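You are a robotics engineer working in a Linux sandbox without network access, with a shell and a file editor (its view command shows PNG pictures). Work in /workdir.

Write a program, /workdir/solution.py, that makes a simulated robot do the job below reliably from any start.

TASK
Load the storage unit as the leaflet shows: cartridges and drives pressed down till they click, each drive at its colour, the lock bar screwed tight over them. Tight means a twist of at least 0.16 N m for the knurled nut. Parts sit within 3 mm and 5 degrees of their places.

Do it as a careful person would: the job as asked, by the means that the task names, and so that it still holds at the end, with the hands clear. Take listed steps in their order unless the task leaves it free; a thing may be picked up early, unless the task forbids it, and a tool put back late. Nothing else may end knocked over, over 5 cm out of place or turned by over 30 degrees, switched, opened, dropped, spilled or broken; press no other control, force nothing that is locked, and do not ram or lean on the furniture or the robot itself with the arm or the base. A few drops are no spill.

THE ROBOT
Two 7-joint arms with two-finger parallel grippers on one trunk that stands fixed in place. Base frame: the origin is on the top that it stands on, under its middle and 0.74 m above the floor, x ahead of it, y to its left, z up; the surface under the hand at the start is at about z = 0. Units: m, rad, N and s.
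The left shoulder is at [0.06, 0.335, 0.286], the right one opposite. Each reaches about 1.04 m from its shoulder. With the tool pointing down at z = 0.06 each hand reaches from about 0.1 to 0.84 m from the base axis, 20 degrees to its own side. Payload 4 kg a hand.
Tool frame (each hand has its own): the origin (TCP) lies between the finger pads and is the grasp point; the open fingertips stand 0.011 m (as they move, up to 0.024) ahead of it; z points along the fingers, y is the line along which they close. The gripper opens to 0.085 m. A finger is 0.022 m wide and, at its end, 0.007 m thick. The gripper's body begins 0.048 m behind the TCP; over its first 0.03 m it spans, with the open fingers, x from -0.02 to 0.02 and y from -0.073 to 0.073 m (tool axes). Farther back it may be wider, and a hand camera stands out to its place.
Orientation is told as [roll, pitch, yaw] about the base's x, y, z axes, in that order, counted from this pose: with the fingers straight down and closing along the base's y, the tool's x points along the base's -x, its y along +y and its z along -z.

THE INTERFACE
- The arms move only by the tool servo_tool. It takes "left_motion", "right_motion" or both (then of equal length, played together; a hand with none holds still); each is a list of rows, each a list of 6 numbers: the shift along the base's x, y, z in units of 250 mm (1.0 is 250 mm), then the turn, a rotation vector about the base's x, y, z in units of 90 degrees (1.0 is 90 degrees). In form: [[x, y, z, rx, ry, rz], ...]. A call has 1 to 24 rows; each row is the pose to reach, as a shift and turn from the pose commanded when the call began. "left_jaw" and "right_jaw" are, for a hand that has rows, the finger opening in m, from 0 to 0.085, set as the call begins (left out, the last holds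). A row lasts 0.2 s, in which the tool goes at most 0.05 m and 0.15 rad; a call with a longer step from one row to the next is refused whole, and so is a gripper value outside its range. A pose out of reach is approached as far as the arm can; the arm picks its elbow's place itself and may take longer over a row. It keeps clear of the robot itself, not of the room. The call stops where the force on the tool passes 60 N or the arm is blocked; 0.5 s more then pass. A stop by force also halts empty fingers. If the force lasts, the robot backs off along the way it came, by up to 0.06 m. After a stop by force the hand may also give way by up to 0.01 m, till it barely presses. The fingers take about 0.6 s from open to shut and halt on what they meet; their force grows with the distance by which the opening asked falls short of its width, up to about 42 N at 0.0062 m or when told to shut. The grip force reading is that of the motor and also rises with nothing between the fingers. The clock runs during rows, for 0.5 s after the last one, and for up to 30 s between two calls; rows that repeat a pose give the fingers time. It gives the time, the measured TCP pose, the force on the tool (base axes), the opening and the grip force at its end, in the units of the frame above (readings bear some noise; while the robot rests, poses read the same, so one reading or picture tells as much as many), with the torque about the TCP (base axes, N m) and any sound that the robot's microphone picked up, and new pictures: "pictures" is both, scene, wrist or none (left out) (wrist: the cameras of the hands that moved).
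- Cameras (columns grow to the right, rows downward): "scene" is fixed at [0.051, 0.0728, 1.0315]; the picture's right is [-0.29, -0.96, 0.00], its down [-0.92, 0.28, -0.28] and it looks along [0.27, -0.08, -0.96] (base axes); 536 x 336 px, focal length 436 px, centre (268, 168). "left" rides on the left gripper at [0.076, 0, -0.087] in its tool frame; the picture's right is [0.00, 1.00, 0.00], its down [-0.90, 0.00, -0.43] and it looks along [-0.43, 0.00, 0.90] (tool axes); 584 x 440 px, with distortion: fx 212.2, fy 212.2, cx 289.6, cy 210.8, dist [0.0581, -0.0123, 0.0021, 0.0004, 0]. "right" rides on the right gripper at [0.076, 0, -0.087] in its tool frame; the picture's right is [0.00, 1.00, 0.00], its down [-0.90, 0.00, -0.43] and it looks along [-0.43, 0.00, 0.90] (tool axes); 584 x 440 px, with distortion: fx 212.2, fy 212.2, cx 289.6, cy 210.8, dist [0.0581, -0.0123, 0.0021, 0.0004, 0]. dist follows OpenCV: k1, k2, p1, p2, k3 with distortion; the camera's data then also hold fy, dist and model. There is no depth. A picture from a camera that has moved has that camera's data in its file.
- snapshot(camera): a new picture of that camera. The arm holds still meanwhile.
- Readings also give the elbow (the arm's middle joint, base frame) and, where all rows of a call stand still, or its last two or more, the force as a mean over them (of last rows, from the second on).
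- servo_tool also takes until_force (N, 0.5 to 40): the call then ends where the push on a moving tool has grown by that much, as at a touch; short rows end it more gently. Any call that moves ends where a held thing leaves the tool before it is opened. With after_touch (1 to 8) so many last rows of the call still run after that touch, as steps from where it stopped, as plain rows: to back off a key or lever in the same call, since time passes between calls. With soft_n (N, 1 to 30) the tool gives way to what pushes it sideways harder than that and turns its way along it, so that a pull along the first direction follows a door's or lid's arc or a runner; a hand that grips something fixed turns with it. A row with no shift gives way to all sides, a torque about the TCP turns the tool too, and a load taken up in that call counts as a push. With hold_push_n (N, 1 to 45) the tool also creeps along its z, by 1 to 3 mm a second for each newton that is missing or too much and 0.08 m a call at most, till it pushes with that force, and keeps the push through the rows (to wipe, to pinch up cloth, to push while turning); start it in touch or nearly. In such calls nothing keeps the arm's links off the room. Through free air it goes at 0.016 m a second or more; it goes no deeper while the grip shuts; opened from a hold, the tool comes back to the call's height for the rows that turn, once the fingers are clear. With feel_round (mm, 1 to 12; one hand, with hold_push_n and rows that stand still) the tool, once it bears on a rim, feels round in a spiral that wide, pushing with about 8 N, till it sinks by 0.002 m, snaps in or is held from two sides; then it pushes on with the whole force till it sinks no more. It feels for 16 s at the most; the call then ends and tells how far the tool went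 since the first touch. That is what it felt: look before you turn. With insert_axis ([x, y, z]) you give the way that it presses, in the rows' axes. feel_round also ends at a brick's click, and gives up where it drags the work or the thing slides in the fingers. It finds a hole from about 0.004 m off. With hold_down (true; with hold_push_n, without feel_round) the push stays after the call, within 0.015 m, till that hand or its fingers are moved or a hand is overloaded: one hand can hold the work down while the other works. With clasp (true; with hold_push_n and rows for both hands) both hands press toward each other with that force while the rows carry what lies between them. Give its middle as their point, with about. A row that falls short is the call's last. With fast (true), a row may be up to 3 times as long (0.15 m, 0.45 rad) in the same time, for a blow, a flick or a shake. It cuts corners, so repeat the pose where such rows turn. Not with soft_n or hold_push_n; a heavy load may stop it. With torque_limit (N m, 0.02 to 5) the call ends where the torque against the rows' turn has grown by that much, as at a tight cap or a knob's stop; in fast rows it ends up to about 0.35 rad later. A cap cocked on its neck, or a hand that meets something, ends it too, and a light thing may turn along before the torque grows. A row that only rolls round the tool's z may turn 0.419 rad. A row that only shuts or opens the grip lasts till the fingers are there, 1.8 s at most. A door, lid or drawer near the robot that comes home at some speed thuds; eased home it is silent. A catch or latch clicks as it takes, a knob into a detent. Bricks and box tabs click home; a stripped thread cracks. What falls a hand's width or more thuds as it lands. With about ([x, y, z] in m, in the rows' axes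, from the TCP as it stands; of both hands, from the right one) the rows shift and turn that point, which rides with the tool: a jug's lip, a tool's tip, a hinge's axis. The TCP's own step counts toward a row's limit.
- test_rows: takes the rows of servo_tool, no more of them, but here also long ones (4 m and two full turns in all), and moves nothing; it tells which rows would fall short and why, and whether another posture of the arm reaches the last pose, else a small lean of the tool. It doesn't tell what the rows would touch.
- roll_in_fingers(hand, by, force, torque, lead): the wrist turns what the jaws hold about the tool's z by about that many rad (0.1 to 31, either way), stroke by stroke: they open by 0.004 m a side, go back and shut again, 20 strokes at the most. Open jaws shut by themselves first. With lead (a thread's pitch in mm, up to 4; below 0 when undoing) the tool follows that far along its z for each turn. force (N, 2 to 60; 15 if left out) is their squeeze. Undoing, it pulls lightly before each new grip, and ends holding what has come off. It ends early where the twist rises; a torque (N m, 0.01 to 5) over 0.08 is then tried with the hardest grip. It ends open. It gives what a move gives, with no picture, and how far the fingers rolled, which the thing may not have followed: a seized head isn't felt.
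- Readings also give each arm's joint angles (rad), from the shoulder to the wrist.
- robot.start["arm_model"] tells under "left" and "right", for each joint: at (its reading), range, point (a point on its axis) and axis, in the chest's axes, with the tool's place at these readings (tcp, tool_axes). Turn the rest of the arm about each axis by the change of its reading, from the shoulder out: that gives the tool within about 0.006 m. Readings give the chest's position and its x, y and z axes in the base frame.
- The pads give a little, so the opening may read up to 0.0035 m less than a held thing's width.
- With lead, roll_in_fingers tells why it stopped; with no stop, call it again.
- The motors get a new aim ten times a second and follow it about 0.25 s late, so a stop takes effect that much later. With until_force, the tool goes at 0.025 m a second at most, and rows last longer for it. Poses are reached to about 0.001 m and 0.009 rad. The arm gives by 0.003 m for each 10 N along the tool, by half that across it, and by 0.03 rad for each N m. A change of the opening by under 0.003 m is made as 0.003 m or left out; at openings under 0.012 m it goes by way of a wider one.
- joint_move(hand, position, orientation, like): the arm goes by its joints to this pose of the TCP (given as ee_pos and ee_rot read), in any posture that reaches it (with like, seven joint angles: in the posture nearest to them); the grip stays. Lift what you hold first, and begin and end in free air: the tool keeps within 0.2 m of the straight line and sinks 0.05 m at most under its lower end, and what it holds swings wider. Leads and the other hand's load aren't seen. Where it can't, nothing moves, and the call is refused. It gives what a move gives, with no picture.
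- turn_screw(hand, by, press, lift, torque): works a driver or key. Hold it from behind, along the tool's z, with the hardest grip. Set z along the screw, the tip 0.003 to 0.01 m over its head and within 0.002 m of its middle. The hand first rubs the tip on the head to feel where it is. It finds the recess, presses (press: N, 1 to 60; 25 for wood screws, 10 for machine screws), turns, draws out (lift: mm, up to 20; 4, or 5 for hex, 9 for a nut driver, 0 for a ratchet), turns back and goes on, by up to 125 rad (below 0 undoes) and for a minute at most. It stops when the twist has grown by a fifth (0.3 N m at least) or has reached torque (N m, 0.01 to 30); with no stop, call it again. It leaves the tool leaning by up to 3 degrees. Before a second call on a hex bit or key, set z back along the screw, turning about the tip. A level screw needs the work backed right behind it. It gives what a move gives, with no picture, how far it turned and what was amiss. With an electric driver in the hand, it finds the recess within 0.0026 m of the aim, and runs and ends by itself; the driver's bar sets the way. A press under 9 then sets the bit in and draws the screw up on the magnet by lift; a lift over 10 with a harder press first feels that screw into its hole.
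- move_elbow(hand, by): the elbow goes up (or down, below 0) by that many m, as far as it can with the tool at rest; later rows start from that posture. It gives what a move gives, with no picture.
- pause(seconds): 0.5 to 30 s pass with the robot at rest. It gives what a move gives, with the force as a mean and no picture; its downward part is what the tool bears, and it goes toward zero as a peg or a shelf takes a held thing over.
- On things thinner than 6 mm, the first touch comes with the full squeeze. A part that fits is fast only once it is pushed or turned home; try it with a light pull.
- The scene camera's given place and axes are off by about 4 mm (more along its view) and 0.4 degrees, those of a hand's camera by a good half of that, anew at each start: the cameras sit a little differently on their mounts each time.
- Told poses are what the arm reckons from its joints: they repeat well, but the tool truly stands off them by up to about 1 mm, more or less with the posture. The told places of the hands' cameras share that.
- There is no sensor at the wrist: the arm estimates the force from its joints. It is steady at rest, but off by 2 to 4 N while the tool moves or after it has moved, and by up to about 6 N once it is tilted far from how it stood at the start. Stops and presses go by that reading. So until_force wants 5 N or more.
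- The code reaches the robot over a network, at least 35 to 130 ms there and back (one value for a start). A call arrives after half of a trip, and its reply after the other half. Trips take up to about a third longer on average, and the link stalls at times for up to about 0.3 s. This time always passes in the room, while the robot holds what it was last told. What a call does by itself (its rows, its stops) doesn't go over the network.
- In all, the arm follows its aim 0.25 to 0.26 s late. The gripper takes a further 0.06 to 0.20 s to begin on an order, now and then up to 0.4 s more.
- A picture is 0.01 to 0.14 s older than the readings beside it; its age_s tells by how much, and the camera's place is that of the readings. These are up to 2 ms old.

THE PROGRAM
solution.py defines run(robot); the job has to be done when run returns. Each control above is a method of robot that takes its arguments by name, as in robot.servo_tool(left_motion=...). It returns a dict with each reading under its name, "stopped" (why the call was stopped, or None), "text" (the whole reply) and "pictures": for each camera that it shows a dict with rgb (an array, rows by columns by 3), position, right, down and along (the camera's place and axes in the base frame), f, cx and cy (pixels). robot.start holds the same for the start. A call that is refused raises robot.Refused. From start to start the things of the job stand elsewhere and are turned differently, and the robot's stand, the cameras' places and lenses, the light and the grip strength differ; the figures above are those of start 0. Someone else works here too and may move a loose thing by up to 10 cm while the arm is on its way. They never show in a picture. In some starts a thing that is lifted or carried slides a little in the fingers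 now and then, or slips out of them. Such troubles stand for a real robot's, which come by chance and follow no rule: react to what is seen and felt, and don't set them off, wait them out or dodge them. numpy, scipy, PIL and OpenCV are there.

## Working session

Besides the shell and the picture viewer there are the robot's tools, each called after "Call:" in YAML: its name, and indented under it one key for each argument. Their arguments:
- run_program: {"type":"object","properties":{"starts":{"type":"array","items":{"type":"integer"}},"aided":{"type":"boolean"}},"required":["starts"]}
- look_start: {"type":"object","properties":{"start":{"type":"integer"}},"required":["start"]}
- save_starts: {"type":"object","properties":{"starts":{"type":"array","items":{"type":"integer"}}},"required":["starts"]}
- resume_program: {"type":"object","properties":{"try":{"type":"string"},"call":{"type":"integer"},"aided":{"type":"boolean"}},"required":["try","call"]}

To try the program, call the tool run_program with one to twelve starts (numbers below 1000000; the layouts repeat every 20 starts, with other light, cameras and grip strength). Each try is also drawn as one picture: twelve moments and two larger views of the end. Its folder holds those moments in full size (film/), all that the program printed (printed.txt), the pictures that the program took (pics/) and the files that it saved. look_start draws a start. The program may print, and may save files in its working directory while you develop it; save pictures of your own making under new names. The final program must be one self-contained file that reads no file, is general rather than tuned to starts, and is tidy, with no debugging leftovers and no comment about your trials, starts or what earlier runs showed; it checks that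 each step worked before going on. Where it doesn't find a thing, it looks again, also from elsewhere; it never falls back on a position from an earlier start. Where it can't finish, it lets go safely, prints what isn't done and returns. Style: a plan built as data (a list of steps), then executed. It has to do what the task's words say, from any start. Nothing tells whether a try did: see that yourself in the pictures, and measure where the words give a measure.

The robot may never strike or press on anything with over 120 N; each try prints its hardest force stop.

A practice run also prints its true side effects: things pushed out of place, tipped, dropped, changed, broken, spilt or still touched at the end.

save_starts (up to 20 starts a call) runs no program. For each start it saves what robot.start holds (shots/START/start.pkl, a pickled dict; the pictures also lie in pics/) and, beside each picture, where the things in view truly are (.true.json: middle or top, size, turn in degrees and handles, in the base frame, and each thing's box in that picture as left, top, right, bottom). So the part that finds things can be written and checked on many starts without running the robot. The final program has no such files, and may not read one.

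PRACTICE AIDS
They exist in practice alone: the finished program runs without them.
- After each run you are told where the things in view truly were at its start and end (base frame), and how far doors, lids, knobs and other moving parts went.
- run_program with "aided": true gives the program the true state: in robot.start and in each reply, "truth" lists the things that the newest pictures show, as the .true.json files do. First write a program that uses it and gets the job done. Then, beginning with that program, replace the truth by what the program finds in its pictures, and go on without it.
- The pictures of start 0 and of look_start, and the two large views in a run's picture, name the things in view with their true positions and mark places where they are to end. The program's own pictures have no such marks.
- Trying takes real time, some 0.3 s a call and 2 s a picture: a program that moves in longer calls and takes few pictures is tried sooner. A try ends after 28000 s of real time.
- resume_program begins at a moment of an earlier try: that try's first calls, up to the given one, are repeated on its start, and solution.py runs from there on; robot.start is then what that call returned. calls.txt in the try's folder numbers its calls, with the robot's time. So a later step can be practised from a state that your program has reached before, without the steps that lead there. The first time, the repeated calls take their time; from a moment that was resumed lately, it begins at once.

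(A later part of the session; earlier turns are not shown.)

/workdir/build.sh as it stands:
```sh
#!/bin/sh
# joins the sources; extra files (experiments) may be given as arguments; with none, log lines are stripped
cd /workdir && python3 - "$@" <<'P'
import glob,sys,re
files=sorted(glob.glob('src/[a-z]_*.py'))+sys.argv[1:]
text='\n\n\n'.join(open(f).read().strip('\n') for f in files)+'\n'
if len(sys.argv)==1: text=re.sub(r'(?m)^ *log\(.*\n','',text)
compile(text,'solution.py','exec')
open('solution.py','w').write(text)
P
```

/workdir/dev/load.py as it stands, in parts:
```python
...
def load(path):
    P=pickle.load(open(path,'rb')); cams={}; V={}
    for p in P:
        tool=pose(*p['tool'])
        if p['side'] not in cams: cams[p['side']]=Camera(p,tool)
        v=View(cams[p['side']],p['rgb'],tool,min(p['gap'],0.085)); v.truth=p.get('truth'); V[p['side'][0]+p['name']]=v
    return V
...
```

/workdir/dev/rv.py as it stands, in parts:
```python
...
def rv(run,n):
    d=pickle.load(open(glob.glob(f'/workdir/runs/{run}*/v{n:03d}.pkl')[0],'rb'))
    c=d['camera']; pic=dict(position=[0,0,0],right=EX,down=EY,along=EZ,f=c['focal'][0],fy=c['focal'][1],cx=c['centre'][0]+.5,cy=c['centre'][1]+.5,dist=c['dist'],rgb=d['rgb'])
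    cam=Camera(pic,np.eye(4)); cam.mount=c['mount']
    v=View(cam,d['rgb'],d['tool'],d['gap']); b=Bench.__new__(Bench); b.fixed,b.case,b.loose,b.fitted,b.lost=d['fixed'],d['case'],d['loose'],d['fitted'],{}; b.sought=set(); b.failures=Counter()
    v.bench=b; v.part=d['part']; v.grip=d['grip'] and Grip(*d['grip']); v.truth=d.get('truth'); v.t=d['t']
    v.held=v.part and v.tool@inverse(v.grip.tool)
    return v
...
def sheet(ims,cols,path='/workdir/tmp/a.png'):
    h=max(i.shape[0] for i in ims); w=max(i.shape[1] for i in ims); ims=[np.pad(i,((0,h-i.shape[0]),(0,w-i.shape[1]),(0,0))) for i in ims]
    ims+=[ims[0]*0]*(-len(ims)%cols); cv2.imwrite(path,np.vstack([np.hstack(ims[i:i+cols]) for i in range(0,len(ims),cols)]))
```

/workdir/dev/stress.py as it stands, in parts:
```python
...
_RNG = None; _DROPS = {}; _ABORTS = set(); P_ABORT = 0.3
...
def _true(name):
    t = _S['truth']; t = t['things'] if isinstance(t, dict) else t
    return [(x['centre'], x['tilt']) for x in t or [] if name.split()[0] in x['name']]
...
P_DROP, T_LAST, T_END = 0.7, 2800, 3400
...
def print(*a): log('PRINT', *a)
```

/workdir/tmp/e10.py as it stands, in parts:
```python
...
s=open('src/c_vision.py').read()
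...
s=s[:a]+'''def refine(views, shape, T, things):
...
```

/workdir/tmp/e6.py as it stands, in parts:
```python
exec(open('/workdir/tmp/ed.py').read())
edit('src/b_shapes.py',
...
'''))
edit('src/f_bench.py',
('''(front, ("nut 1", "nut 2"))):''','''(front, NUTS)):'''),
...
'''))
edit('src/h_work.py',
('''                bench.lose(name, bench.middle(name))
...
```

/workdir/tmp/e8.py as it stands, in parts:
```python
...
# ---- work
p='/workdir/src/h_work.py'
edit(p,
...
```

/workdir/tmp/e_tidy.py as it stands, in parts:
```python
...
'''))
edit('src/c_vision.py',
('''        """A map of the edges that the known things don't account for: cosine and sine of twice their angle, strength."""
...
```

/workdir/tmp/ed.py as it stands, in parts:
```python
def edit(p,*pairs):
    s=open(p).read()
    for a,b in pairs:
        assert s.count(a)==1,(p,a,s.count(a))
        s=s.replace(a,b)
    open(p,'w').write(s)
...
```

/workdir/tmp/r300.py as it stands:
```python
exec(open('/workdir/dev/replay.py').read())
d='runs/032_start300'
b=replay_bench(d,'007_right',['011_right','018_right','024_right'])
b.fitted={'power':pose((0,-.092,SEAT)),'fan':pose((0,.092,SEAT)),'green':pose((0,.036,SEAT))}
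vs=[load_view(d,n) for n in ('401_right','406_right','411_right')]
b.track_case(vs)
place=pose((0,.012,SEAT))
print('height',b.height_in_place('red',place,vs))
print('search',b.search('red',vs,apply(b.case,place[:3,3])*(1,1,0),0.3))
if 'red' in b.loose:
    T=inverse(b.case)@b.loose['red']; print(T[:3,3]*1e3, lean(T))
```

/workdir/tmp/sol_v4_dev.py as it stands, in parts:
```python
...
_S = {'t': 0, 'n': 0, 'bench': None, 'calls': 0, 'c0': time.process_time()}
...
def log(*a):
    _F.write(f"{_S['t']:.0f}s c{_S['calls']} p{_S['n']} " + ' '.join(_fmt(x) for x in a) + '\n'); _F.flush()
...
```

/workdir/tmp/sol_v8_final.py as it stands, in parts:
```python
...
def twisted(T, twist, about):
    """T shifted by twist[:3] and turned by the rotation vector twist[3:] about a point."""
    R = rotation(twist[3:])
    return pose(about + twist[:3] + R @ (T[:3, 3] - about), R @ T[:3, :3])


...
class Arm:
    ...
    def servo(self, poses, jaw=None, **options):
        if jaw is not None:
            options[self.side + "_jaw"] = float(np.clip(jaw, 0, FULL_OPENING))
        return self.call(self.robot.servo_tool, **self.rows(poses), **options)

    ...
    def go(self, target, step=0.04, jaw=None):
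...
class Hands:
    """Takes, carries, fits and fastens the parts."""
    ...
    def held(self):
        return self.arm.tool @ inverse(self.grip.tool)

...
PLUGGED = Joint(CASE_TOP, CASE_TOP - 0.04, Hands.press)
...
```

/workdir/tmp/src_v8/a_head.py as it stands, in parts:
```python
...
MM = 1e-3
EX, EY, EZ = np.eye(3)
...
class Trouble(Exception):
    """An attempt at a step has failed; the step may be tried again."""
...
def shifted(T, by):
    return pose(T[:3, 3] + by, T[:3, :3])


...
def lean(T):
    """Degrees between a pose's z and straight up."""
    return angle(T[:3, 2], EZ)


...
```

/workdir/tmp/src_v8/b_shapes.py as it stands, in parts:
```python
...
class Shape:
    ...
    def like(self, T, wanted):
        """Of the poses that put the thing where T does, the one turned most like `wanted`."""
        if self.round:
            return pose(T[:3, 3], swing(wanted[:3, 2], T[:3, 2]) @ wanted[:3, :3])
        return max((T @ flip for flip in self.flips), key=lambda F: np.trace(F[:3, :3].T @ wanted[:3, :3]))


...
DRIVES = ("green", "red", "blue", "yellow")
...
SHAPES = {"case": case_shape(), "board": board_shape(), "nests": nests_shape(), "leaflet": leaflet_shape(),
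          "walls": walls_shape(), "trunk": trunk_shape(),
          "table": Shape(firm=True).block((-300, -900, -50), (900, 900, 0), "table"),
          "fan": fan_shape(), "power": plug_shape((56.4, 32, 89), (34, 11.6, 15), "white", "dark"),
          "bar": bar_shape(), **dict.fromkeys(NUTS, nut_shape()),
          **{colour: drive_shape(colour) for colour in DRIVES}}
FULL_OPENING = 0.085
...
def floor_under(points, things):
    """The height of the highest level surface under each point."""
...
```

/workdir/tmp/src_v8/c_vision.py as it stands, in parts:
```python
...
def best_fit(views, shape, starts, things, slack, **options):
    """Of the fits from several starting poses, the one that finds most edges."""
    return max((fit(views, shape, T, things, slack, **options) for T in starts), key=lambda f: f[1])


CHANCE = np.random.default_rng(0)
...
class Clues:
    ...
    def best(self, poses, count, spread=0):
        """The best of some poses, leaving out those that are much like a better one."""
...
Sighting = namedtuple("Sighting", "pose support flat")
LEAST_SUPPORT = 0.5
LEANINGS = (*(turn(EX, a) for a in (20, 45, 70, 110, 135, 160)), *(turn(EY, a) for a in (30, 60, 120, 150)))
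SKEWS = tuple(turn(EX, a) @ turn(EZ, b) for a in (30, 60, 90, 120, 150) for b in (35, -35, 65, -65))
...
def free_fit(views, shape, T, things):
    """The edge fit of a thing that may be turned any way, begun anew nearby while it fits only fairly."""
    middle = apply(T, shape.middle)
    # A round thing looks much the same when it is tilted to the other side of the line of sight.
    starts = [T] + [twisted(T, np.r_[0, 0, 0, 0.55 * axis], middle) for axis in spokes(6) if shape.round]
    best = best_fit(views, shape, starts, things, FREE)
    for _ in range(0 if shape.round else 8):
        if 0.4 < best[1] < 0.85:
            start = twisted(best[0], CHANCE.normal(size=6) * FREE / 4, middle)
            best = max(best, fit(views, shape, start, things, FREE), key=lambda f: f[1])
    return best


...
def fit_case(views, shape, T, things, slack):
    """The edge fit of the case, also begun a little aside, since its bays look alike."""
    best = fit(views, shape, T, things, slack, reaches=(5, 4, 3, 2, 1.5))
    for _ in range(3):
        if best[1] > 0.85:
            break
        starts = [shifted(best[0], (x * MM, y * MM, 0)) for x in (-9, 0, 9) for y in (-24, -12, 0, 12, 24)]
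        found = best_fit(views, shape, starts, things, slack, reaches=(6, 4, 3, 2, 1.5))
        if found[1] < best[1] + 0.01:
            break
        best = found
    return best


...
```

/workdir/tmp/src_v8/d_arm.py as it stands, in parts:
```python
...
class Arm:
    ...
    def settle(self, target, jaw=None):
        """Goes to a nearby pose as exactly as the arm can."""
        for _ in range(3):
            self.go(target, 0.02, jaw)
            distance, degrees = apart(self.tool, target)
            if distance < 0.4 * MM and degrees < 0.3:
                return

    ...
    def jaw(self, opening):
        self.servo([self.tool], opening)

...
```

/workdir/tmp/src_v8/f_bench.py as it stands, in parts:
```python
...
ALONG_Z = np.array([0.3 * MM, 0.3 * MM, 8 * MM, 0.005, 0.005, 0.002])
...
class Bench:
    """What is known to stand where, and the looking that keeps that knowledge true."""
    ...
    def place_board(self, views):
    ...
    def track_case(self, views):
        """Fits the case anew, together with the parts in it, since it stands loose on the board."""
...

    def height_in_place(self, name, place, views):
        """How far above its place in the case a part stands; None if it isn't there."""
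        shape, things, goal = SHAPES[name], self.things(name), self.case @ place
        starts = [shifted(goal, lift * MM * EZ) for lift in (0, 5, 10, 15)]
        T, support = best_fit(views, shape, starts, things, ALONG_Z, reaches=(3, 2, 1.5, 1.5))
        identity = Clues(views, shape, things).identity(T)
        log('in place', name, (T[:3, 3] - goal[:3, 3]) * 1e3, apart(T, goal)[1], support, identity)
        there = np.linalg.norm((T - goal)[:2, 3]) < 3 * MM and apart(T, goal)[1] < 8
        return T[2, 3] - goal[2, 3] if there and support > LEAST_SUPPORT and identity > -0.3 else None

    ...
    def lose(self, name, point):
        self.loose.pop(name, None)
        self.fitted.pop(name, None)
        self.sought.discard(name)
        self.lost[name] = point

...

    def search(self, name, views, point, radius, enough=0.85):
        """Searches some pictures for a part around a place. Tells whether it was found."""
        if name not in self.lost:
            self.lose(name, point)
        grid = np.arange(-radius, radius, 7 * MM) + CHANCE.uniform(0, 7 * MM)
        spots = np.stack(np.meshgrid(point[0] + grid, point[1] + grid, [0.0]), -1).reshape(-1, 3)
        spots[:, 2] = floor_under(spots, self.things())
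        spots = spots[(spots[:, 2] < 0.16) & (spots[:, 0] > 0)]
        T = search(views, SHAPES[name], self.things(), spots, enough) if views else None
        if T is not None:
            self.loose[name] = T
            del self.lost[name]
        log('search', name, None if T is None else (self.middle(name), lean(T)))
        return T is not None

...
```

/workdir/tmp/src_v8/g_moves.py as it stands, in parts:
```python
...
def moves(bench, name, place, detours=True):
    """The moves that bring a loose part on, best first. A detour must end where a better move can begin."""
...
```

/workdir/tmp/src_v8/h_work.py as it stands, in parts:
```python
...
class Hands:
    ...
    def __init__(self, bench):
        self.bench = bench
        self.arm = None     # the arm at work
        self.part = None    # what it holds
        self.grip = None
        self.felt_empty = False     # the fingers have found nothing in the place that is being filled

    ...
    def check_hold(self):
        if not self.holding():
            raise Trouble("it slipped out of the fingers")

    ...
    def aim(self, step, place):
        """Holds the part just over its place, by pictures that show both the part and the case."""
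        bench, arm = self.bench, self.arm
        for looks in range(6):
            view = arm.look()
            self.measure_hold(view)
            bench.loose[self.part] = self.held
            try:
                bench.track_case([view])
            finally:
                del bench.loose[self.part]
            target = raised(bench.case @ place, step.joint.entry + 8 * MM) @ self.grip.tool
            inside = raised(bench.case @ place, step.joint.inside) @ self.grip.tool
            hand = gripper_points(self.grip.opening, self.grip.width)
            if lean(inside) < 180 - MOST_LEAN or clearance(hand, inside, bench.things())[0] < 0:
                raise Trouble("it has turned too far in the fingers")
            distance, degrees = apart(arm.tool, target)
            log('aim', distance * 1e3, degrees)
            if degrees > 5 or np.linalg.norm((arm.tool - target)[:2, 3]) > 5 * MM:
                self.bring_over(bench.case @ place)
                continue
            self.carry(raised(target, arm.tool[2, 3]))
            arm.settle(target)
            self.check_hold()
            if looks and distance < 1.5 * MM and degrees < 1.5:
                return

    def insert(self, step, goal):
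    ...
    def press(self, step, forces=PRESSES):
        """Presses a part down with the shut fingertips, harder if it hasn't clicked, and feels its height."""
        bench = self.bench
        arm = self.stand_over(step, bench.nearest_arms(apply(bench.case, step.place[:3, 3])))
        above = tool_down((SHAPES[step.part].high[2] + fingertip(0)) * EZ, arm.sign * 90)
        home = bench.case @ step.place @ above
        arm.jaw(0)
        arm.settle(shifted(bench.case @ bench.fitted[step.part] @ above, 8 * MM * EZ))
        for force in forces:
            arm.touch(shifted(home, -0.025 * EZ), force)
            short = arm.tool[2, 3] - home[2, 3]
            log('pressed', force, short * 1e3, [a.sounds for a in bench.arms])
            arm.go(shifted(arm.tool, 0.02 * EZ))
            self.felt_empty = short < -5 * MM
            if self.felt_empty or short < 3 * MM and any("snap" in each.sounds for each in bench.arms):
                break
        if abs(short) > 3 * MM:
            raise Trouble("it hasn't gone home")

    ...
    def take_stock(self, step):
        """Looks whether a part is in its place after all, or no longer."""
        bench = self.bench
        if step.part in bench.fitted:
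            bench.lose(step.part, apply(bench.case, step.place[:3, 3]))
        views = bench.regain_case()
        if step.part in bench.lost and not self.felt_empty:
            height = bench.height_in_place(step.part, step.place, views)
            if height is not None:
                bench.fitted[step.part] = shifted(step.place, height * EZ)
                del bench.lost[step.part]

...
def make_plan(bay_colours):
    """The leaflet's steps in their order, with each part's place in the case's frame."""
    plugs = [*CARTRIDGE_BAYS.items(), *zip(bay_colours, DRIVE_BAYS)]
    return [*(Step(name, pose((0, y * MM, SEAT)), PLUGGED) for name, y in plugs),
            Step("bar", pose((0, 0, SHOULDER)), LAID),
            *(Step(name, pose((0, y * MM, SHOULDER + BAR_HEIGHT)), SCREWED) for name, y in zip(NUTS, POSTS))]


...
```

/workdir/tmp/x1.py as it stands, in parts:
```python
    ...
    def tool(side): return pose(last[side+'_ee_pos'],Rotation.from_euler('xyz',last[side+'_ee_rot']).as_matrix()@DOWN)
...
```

```bash
cd /workdir && diff -r src tmp/src_v8 && echo same && python3 - <<'E'
exec(open('/workdir/tmp/ed.py').read())
edit('src/f_bench.py',
('''    def height_in_place(self, name, place, views):
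        """How far above its place in the case a part stands; None if it isn't there."""
        shape, things, goal = SHAPES[name], self.things(name), self.case @ place
        starts = [shifted(goal, lift * MM * EZ) for lift in (0, 5, 10, 15)]
        T, support = best_fit(views, shape, starts, things, ALONG_Z, reaches=(3, 2, 1.5, 1.5))
''','''    def height_in_place(self, name, place, views, wary=False):
        """How far above its place in the case a part stands; None if it isn't there.

        With `wary` it is also searched for nearby, since in the mouth of its place it shows many of the same edges.
        """
        shape, things, goal = SHAPES[name], self.things(name), self.case @ place
        starts = [shifted(goal, lift * MM * EZ) for lift in (0, 5, 10, 15)]
        T, support = best_fit(views, shape, starts, things, ALONG_Z, reaches=(3, 2, 1.5, 1.5))
        if wary and LEAST_SUPPORT < support < GOOD_SUPPORT:
            rival = search(views, shape, things, self.floor_around(goal[:3, 3], 0.08), GOOD_SUPPORT)
            if rival is not None:
                T, support = best_fit(views, shape, [T, shape.like(rival, goal)], things, ALONG_Z, reaches=(1.5, 1.5))
'''),
('''    def search(self, name, views, point, radius, enough=0.85):
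        """Searches some pictures for a part around a place. Tells whether it was found."""
        if name not in self.lost:
            self.lose(name, point)
        grid = np.arange(-radius, radius, 7 * MM) + CHANCE.uniform(0, 7 * MM)
        spots = np.stack(np.meshgrid(point[0] + grid, point[1] + grid, [0.0]), -1).reshape(-1, 3)
        spots[:, 2] = floor_under(spots, self.things())
        spots = spots[(spots[:, 2] < 0.16) & (spots[:, 0] > 0)]
        T = search(views, SHAPES[name], self.things(), spots, enough) if views else None
''','''    def floor_around(self, point, radius):
        """A grid of spots on which something may lie."""
        grid = np.arange(-radius, radius, 7 * MM) + CHANCE.uniform(0, 7 * MM)
        spots = np.stack(np.meshgrid(point[0] + grid, point[1] + grid, [0.0]), -1).reshape(-1, 3)
        spots[:, 2] = floor_under(spots, self.things())
        return spots[(spots[:, 2] < 0.16) & (spots[:, 0] > 0)]

    def search(self, name, views, point, radius, enough=GOOD_SUPPORT):
        """Searches some pictures for a part around a place. Tells whether it was found."""
        if name not in self.lost:
            self.lose(name, point)
        T = search(views, SHAPES[name], self.things(), self.floor_around(point, radius), enough) if views else None
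'''))
edit('src/c_vision.py',
('LEAST_SUPPORT = 0.5\n','LEAST_SUPPORT, GOOD_SUPPORT = 0.5, 0.85\n'),
('if 0.4 < best[1] < 0.85:','if 0.4 < best[1] < GOOD_SUPPORT:'),
('        if best[1] > 0.85:\n','        if best[1] > GOOD_SUPPORT:\n'))
edit('src/h_work.py',
('''            height = bench.height_in_place(step.part, step.place, views)
            if height is not None:
''','''            height = bench.height_in_place(step.part, step.place, views, wary=True)
            if height is not None and step.place[2, 3] + height < step.joint.inside:
'''),
('''            arm.settle(target)
            self.check_hold()
''','''            try:
                arm.settle(target)
            finally:
                self.check_hold()
'''),
('''        arm.jaw(0)
        arm.settle(shifted(bench.case''','''        arm.jaw(0)
        self.felt_empty = arm.gap > 6 * MM
        if self.felt_empty:
            arm.jaw(FULL_OPENING)
            raise Trouble("the fingers met something over its place")
        arm.settle(shifted(bench.case'''))
E
sed -i 's/felt_empty/felt_amiss/g' src/h_work.py
python3 - <<'E'
exec(open('/workdir/tmp/ed.py').read())
edit('/workdir/src/h_work.py',("# the fingers have found nothing in the place that is being filled","# the fingers have found that the part at hand isn't in its place"))
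E
diff -r src tmp/src_v8 | head -120
cat >> tmp/r300.py <<'E'
VERBOSE=False
b.lose('red',b.case[:3,3])
for k in range(4):
    t0=time.time(); print('wary',b.height_in_place('red',place,vs,True),round(time.time()-t0,1))
b.search('red',vs,b.case[:3,3],0.3)
for n in ('blue','yellow','bar','nut 1','nut 2'): b.search(n,vs,b.case[:3,3],0.4,0.67)
class R: pass
r=R(); r.start=pickle.load(open('/workdir/shots/0/start.pkl','rb')); b.arms=Bench(r).arms; b.place_board(vs)
m=next(moves(b,'red',place)); print(m.purpose,m.arm.side,m.grip.kind,m.grip.merit,m.grip.tool[:3,3]*1e3,180-lean(b.loose['red']@m.grip.tool))
E
python3 tmp/r300.py | tail -6
```

```text
same
diff -r src/c_vision.py tmp/src_v8/c_vision.py
350c350
< LEAST_SUPPORT, GOOD_SUPPORT = 0.5, 0.85
---
> LEAST_SUPPORT = 0.5
393c393
<         if 0.4 < best[1] < GOOD_SUPPORT:
---
>         if 0.4 < best[1] < 0.85:
496c496
<         if best[1] > GOOD_SUPPORT:
---
>         if best[1] > 0.85:
diff -r src/f_bench.py tmp/src_v8/f_bench.py
141,145c141,142
<     def height_in_place(self, name, place, views, wary=False):
<         """How far above its place in the case a part stands; None if it isn't there.
< 
<         With `wary` it is also searched for nearby, since in the mouth of its place it shows many of the same edges.
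<         """
---
>     def height_in_place(self, name, place, views):
>         """How far above its place in the case a part stands; None if it isn't there."""
149,152d145
<         if wary and LEAST_SUPPORT < support < GOOD_SUPPORT:
<             rival = search(views, shape, things, self.floor_around(goal[:3, 3], 0.08), GOOD_SUPPORT)
<             if rival is not None:
<                 T, support = best_fit(views, shape, [T, shape.like(rival, goal)], things, ALONG_Z, reaches=(1.5, 1.5))
175,182c168
<     def floor_around(self, point, radius):
<         """A grid of spots on which something may lie."""
<         grid = np.arange(-radius, radius, 7 * MM) + CHANCE.uniform(0, 7 * MM)
<         spots = np.stack(np.meshgrid(point[0] + grid, point[1] + grid, [0.0]), -1).reshape(-1, 3)
<         spots[:, 2] = floor_under(spots, self.things())
<         return spots[(spots[:, 2] < 0.16) & (spots[:, 0] > 0)]
< 
<     def search(self, name, views, point, radius, enough=GOOD_SUPPORT):
---
>     def search(self, name, views, point, radius, enough=0.85):
186c172,176
<         T = search(views, SHAPES[name], self.things(), self.floor_around(point, radius), enough) if views else None
---
>         grid = np.arange(-radius, radius, 7 * MM) + CHANCE.uniform(0, 7 * MM)
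>         spots = np.stack(np.meshgrid(point[0] + grid, point[1] + grid, [0.0]), -1).reshape(-1, 3)
>         spots[:, 2] = floor_under(spots, self.things())
>         spots = spots[(spots[:, 2] < 0.16) & (spots[:, 0] > 0)]
>         T = search(views, SHAPES[name], self.things(), spots, enough) if views else None
diff -r src/h_work.py tmp/src_v8/h_work.py
21c21
<         self.felt_amiss = False     # the fingers have found that the part at hand isn't in its place
---
>         self.felt_empty = False     # the fingers have found nothing in the place that is being filled
184,187c184,185
<             try:
<                 arm.settle(target)
<             finally:
<                 self.check_hold()
---
>             arm.settle(target)
>             self.check_hold()
222c220
<                 self.felt_amiss = False
---
>                 self.felt_empty = False
245,248d242
<         self.felt_amiss = arm.gap > 6 * MM
<         if self.felt_amiss:
<             arm.jaw(FULL_OPENING)
<             raise Trouble("the fingers met something over its place")
255,256c249,250
<             self.felt_amiss = short < -5 * MM
<             if self.felt_amiss or short < 3 * MM and any("snap" in each.sounds for each in bench.arms):
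---
>             self.felt_empty = short < -5 * MM
>             if self.felt_empty or short < 3 * MM and any("snap" in each.sounds for each in bench.arms):
313,315c307,309
<         if step.part in bench.lost and not self.felt_amiss:
<             height = bench.height_in_place(step.part, step.place, views, wary=True)
<             if height is not None and step.place[2, 3] + height < step.joint.inside:
---
>         if step.part in bench.lost and not self.felt_empty:
>             height = bench.height_in_place(step.part, step.place, views)
>             if height is not None:
331c325
<         self.felt_amiss = False
---
>         self.felt_empty = False
[ 0.798 11.902 78.31 ] 8.838289036852341
wary None 4.9
wary None 6.2
wary None 5.0
wary None 7.2
fit right (1, 0) 2.258427682177447 [ 0.     0.    90.658] 8.607448195991054
```

```bash
cd /workdir && cat > tmp/inplace.py <<'E'
exec(open('/workdir/dev/rv.py').read())
PL={s.part:s for s in make_plan(DRIVES)}
def test(run,last,name):
    vs=[rv(run,n) for n in (last-2,last-1,last)]; b=vs[-1].bench
    b.lose(name,b.case[:3,3]); b.track_case(vs)
    a=b.height_in_place(name,PL[name].place,vs); t0=time.time(); w=b.height_in_place(name,PL[name].place,vs,True)
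    f=lambda h: None if h is None else round(h*1e3,1)
    return f'{name}:{f(a)}>{f(w)}({time.time()-t0:.0f}s)'
print(test('026_start208',58,'green'),test('026_start202',132,'nut 1'),test('019_start163',71,'red'),flush=True)
for d in sorted(glob.glob('/workdir/runs/020_*'))[int(sys.argv[1])::3]:
    last=len(glob.glob(d+'/v*.pkl'))
    print(d[-8:],*[test(d.split('/')[-1],last,n) for n in PL],flush=True)
E
(OMP_NUM_THREADS=1 python3 tmp/inplace.py 0 > tmp/ip0.txt 2>&1 & OMP_NUM_THREADS=1 python3 tmp/inplace.py 1 > tmp/ip1.txt 2>&1; wait); cat tmp/ip0.txt tmp/ip1.txt
```

```text
green:12.3>54.5(10s) nut 1:4.5>4.5(0s) red:0.6>0.6(0s)
start164 power:0.1>0.1(1s) fan:-0.0>-0.0(1s) green:0.2>0.1(8s) red:0.6>0.6(11s) blue:0.1>0.1(9s) yellow:-0.3>-0.5(10s) bar:0.4>0.4(1s) nut 1:-0.1>-0.1(10s) nut 2:-0.1>-0.1(1s)
start167 power:0.2>0.2(1s) fan:-0.1>-0.1(1s) green:-0.4>-0.4(9s) red:0.0>0.0(1s) blue:-0.7>-0.7(1s) yellow:-0.6>-0.7(13s) bar:0.1>0.1(1s) nut 1:-0.2>-0.2(0s) nut 2:-0.2>-0.2(1s)
start170 power:0.2>-0.3(7s) fan:-0.4>-0.4(1s) green:-0.7>-0.7(10s) red:-0.7>-0.8(9s) blue:-0.9>-1.0(2s) yellow:-1.3>-1.4(12s) bar:0.3>0.3(1s) nut 1:-0.2>-0.2(1s) nut 2:-0.3>-0.3(1s)
start173 power:-0.0>0.0(7s) fan:-0.2>-0.2(1s) green:-0.4>-0.4(10s) red:-0.1>-0.0(12s) blue:-0.8>-0.9(13s) yellow:-0.9>-1.0(13s) bar:0.2>0.2(1s) nut 1:-0.2>-0.2(1s) nut 2:-0.1>-0.1(1s)
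green:12.3>54.5(8s) nut 1:4.5>4.5(0s) red:0.6>0.6(1s)
start165 power:0.1>-0.0(8s) fan:0.0>0.0(1s) green:-0.3>-0.3(9s) red:-0.5>-0.5(1s) blue:-1.1>-1.1(1s) yellow:-0.9>-1.0(12s) bar:0.1>0.1(1s) nut 1:-0.2>-0.2(1s) nut 2:-0.4>-0.4(1s)
start168 power:0.1>0.1(1s) fan:-0.2>-0.2(1s) green:-0.6>-0.6(1s) red:-0.7>-0.7(1s) blue:-1.0>-1.0(1s) yellow:-0.9>-1.0(10s) bar:0.7>0.7(1s) nut 1:0.1>0.1(1s) nut 2:-0.2>-0.2(1s)
start171 power:-0.7>-0.7(1s) fan:0.1>0.1(1s) green:0.1>0.0(10s) red:0.1>0.1(12s) blue:-0.4>-0.4(1s) yellow:-0.7>-0.6(9s) bar:0.5>0.5(1s) nut 1:0.2>0.2(3s) nut 2:-0.1>-0.1(1s)
start174 power:-0.5>-0.6(10s) fan:-0.2>-0.2(6s) green:0.5>0.5(9s) red:-0.5>-0.2(13s) blue:-0.5>-0.5(10s) yellow:-0.4>-0.5(12s) bar:0.1>0.0(10s) nut 1:-0.3>-0.3(15s) nut 2:-0.3>-0.3(1s)
```

```bash
cd /workdir; python3 - <<'E'
exec(open('/workdir/dev/rv.py').read())
vs=[rv('026_start208',n) for n in (56,57,58,59)]
t=vs[2].truth; t=t['things'] if isinstance(t,dict) else t
print([(x['name'],x['centre'],x['tilt']) for x in t or [] if 'green' in x['name']])
sheet([np.ascontiguousarray(v.rgb[...,::-1].astype(np.uint8)) for v in vs],2)
E
sed -n 1,40p dev/base.py; grep -n "resume\|robot.start" dev/*.py | head
```

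```text
[('green drive caddy', [0.308, -0.091, 0.128], 5)]
import numpy as np, cv2, pickle
from scipy.spatial.transform import Rotation as Rot
DOWN = np.diag([-1.0, 1.0, -1.0])
def rpy(r=0, p=0, y=0):
    return Rot.from_euler('xyz', [r, p, y], degrees=True).as_matrix() @ DOWN
class Arm:
    def __init__(s, robot, side):
        s.robot, s.side = robot, side
        s.last = robot.start
        s.sync()
    def sync(s):
        s.p, s.R = s.pose()
    def pose(s):
        r = s.last
        return np.array(r[s.side+'_ee_pos']), Rot.from_euler('xyz', r[s.side+'_ee_rot']).as_matrix() @ DOWN
    def go(s, p=None, R=None, jaw=None, step=0.04, hold=0, **kw):
        p = s.p if p is None else np.array(p, float); R = s.R if R is None else R
        while True:
            d = p - s.p; w = Rot.from_matrix(R @ s.R.T).as_rotvec()
            n = max(1, int(np.ceil(max(np.linalg.norm(d)/step, np.linalg.norm(w)/0.13))))
            m = min(n, 24-hold)
            rows = [list(d*(i+1)/n/0.25) + list(w*(i+1)/n/(np.pi/2)) for i in range(m)]
            rows += [rows[-1]]*hold
            a = {s.side+'_motion': [[float(v) for v in r] for r in rows]}
            if jaw is not None: a[s.side+'_jaw'] = jaw
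            s.last = s.robot.servo_tool(**a, **kw)
            if s.last['stopped']:
                s.sync(); return s.last
            s.p = s.p + d*m/n; s.R = Rot.from_rotvec(w*m/n).as_matrix() @ s.R
            if m == n: return s.last
    def snap(s):
        return s.robot.snapshot(camera=s.side)['pictures'][s.side]
P=[]
SKIP=('elbow','joint angles','chest','joints allow')
def say(tag,a,r=None):
    r=r or a.last; o='left' if a.side=='right' else 'right'
    print('##',tag,' | '.join(l.replace(a.side+'_','') for l in r['text'].split('\n') if not l.startswith(o) and not any(k in l for k in SKIP)))
def shot(a,tag=''):
    pic=a.snap(); pic.update(side=a.side,gap=a.last[a.side+'_finger_gap'],tool=a.pose(),name=tag); P.append(pic)
    pickle.dump(P,open('P.pkl','wb'))
dev/base.py:9:        s.last = robot.start
dev/nutfeel.py:8:    rng = np.random.default_rng(int(robot.start['pictures']['scene']['rgb'].astype(int).sum()))
dev/nuts.py:26:    _RNG = np.random.default_rng(int(robot.start['pictures']['scene']['rgb'].astype(int).sum()))
dev/stress.py:40:    _RNG = np.random.default_rng(int(robot.start['pictures']['scene']['rgb'].astype(int).sum()))
```

View /workdir/tmp/a.png

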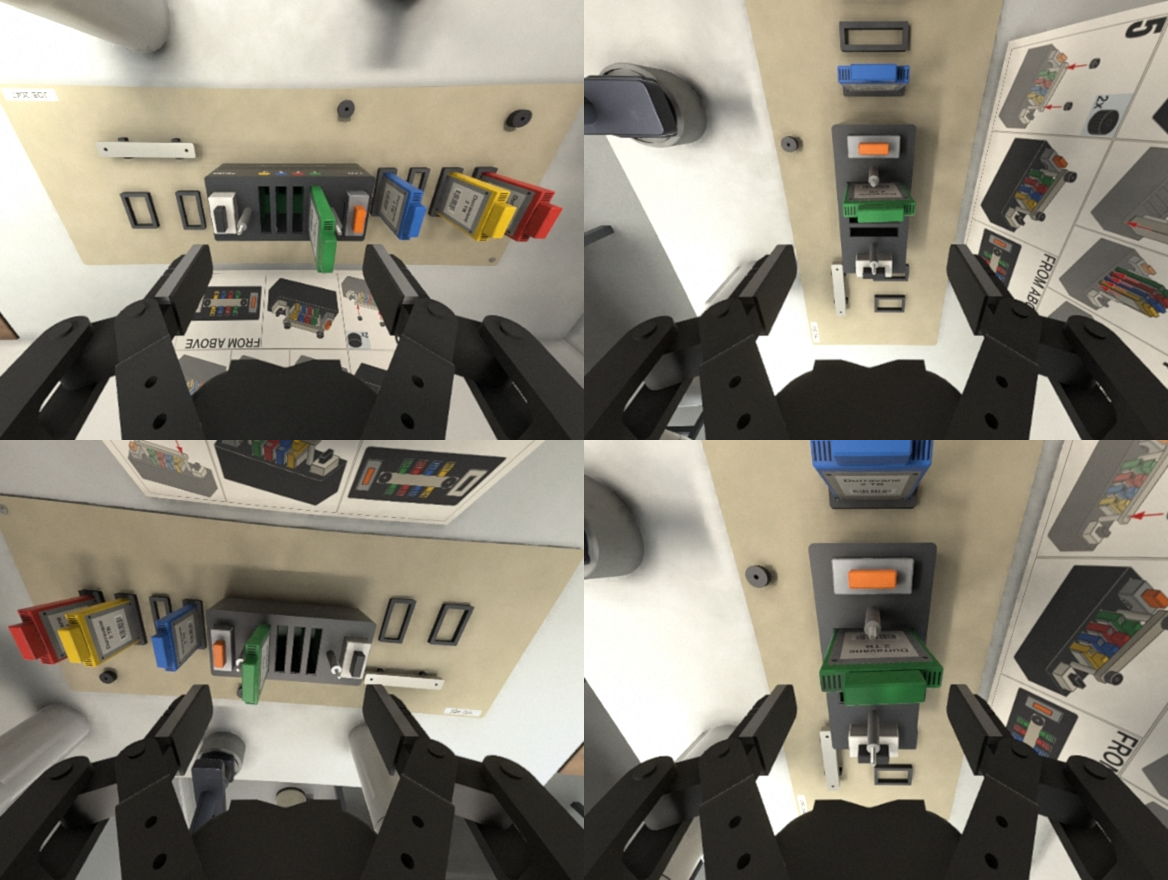

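```bash
cd /workdir; cat > solution.py <<'E'
def run(robot):
    print("\n".join(l for l in robot.start["text"].split("\n") if not l.startswith(("right", "chest")) and "elbow" not in l and "joint" not in l))
    print("stopped:", robot.start["stopped"])
E
cat > dev/mouth.py <<'E'
# dev only: lets parts fall from just over their places to exercise the recovery (after dev/stress.py)
P_DROP, P_ABORT = -1, -1
_aim = Hands.aim
def aim(self, step, place):
    _aim(self, step, place)
    name = self.part
    if name not in _DROPS and _S['t'] < T_LAST and _RNG.random() < 0.85:
        _DROPS[name] = 1
        plug = step.joint is PLUGGED
        off = np.r_[_RNG.normal(size=2) * ((2, 0.8) if plug else (1, 1)) * MM, 4 * MM * plug, _RNG.normal(size=3) * np.radians((1, 4, 1)) * plug]
        self.arm.settle(twisted(self.arm.tool, off, self.held[:3, 3]))
        self.arm.servo([self.arm.tool] * 3, jaw=self.grip.width + 0.005)
        self.arm.go(shifted(self.arm.tool, 0.05 * EZ), 0.02)
        self.arm.jaw(max(0, self.grip.width - 0.012))
        log('DROP', name, off[:3] * 1e3, np.degrees(off[3:]))
        self.check_hold()
        log('STILL HELD')
        _aim(self, step, place)
Hands.aim = aim
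_stock = Hands.take_stock
def take_stock(self, step):
    _stock(self, step)
    log('STOCK', step.part, 'fitted' if step.part in self.bench.fitted else 'not', _true(step.part))
Hands.take_stock = take_stock
E
```

```text
(no output)
```

Call:
resume_program:
  try: "032_start300"
  call: 351

```text
start 300: the program ran to its end; ended at 546 s after 0 calls; force stops 0; side effects: store red is still touched; picture: runs/033_start300/film.png
truly, at the start (base frame, m): lock bar middle [0.28, -0.25, 0.02], turned -90.0 degrees; green drive caddy middle [0.355, 0.186, 0.064], turned -90.0 degrees; red drive caddy middle [0.355, 0.29, 0.064], turned -90.0 degrees; blue drive caddy middle [0.355, 0.134, 0.064], turned -90.0 degrees; yellow drive caddy middle [0.355, 0.238, 0.064], turned -90.0 degrees; fan cartridge middle [0.45, -0.128, 0.019], turned -77.0 degrees; power cartridge middle [0.458, -0.287, 0.022], turned -54.0 degrees; knurled nut middle [0.214, 0.111, 0.013], turned -146.0 degrees; knurled nut middle [0.156, 0.144, 0.007], turned 46.0 degrees; storage case middle [0.355, -0.03, 0.078], turned -90.0 degrees; beige job board middle [0.355, -0.03, 0.008], turned -90.0 degrees; storage unit leaflet middle [0.63, -0.03, 0.133], turned -90.0 degrees
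truly, at the end (base frame, m): lock bar middle [0.28, -0.25, 0.02], turned -90.0 degrees; green drive caddy middle [0.355, 0.006, 0.074], turned -90.0 degrees; red drive caddy middle [0.347, -0.018, 0.135], turned -90.0 degrees; blue drive caddy middle [0.355, 0.134, 0.064], turned -90.0 degrees; yellow drive caddy middle [0.355, 0.238, 0.064], turned -90.0 degrees; fan cartridge middle [0.355, 0.062, 0.068], turned 90.0 degrees; power cartridge middle [0.355, -0.122, 0.068], turned 90.0 degrees; knurled nut middle [0.214, 0.111, 0.013], turned -146.0 degrees; knurled nut middle [0.156, 0.144, 0.007], turned 46.0 degrees; storage case middle [0.355, -0.03, 0.078], turned -90.0 degrees; beige job board middle [0.355, -0.03, 0.008], turned -90.0 degrees; storage unit leaflet middle [0.63, -0.03, 0.133], turned -90.0 degrees
t: 546.5
left_ee_pos: [0.3553, -0.0186, 0.2077]
left_ee_rot: [-0.002, 0.001, 1.571]
left_wrist_force: [2.0, -0.8, 4.5]
left_ft_torque: [0.1, 0.5, 0.22]
left_finger_gap: 0.0645
left_grip_force: 0.1
stopped in row 4 (left hand): the held thing left the tool; the commanded pose is now the measured one
stopped: stopped in row 4 (left hand): the held thing left the tool; the commanded pose is now the measured one
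```

```bash
cd /workdir; ./build.sh dev/hooks.py dev/stress.py dev/mouth.py
```

```text
(no output)
```

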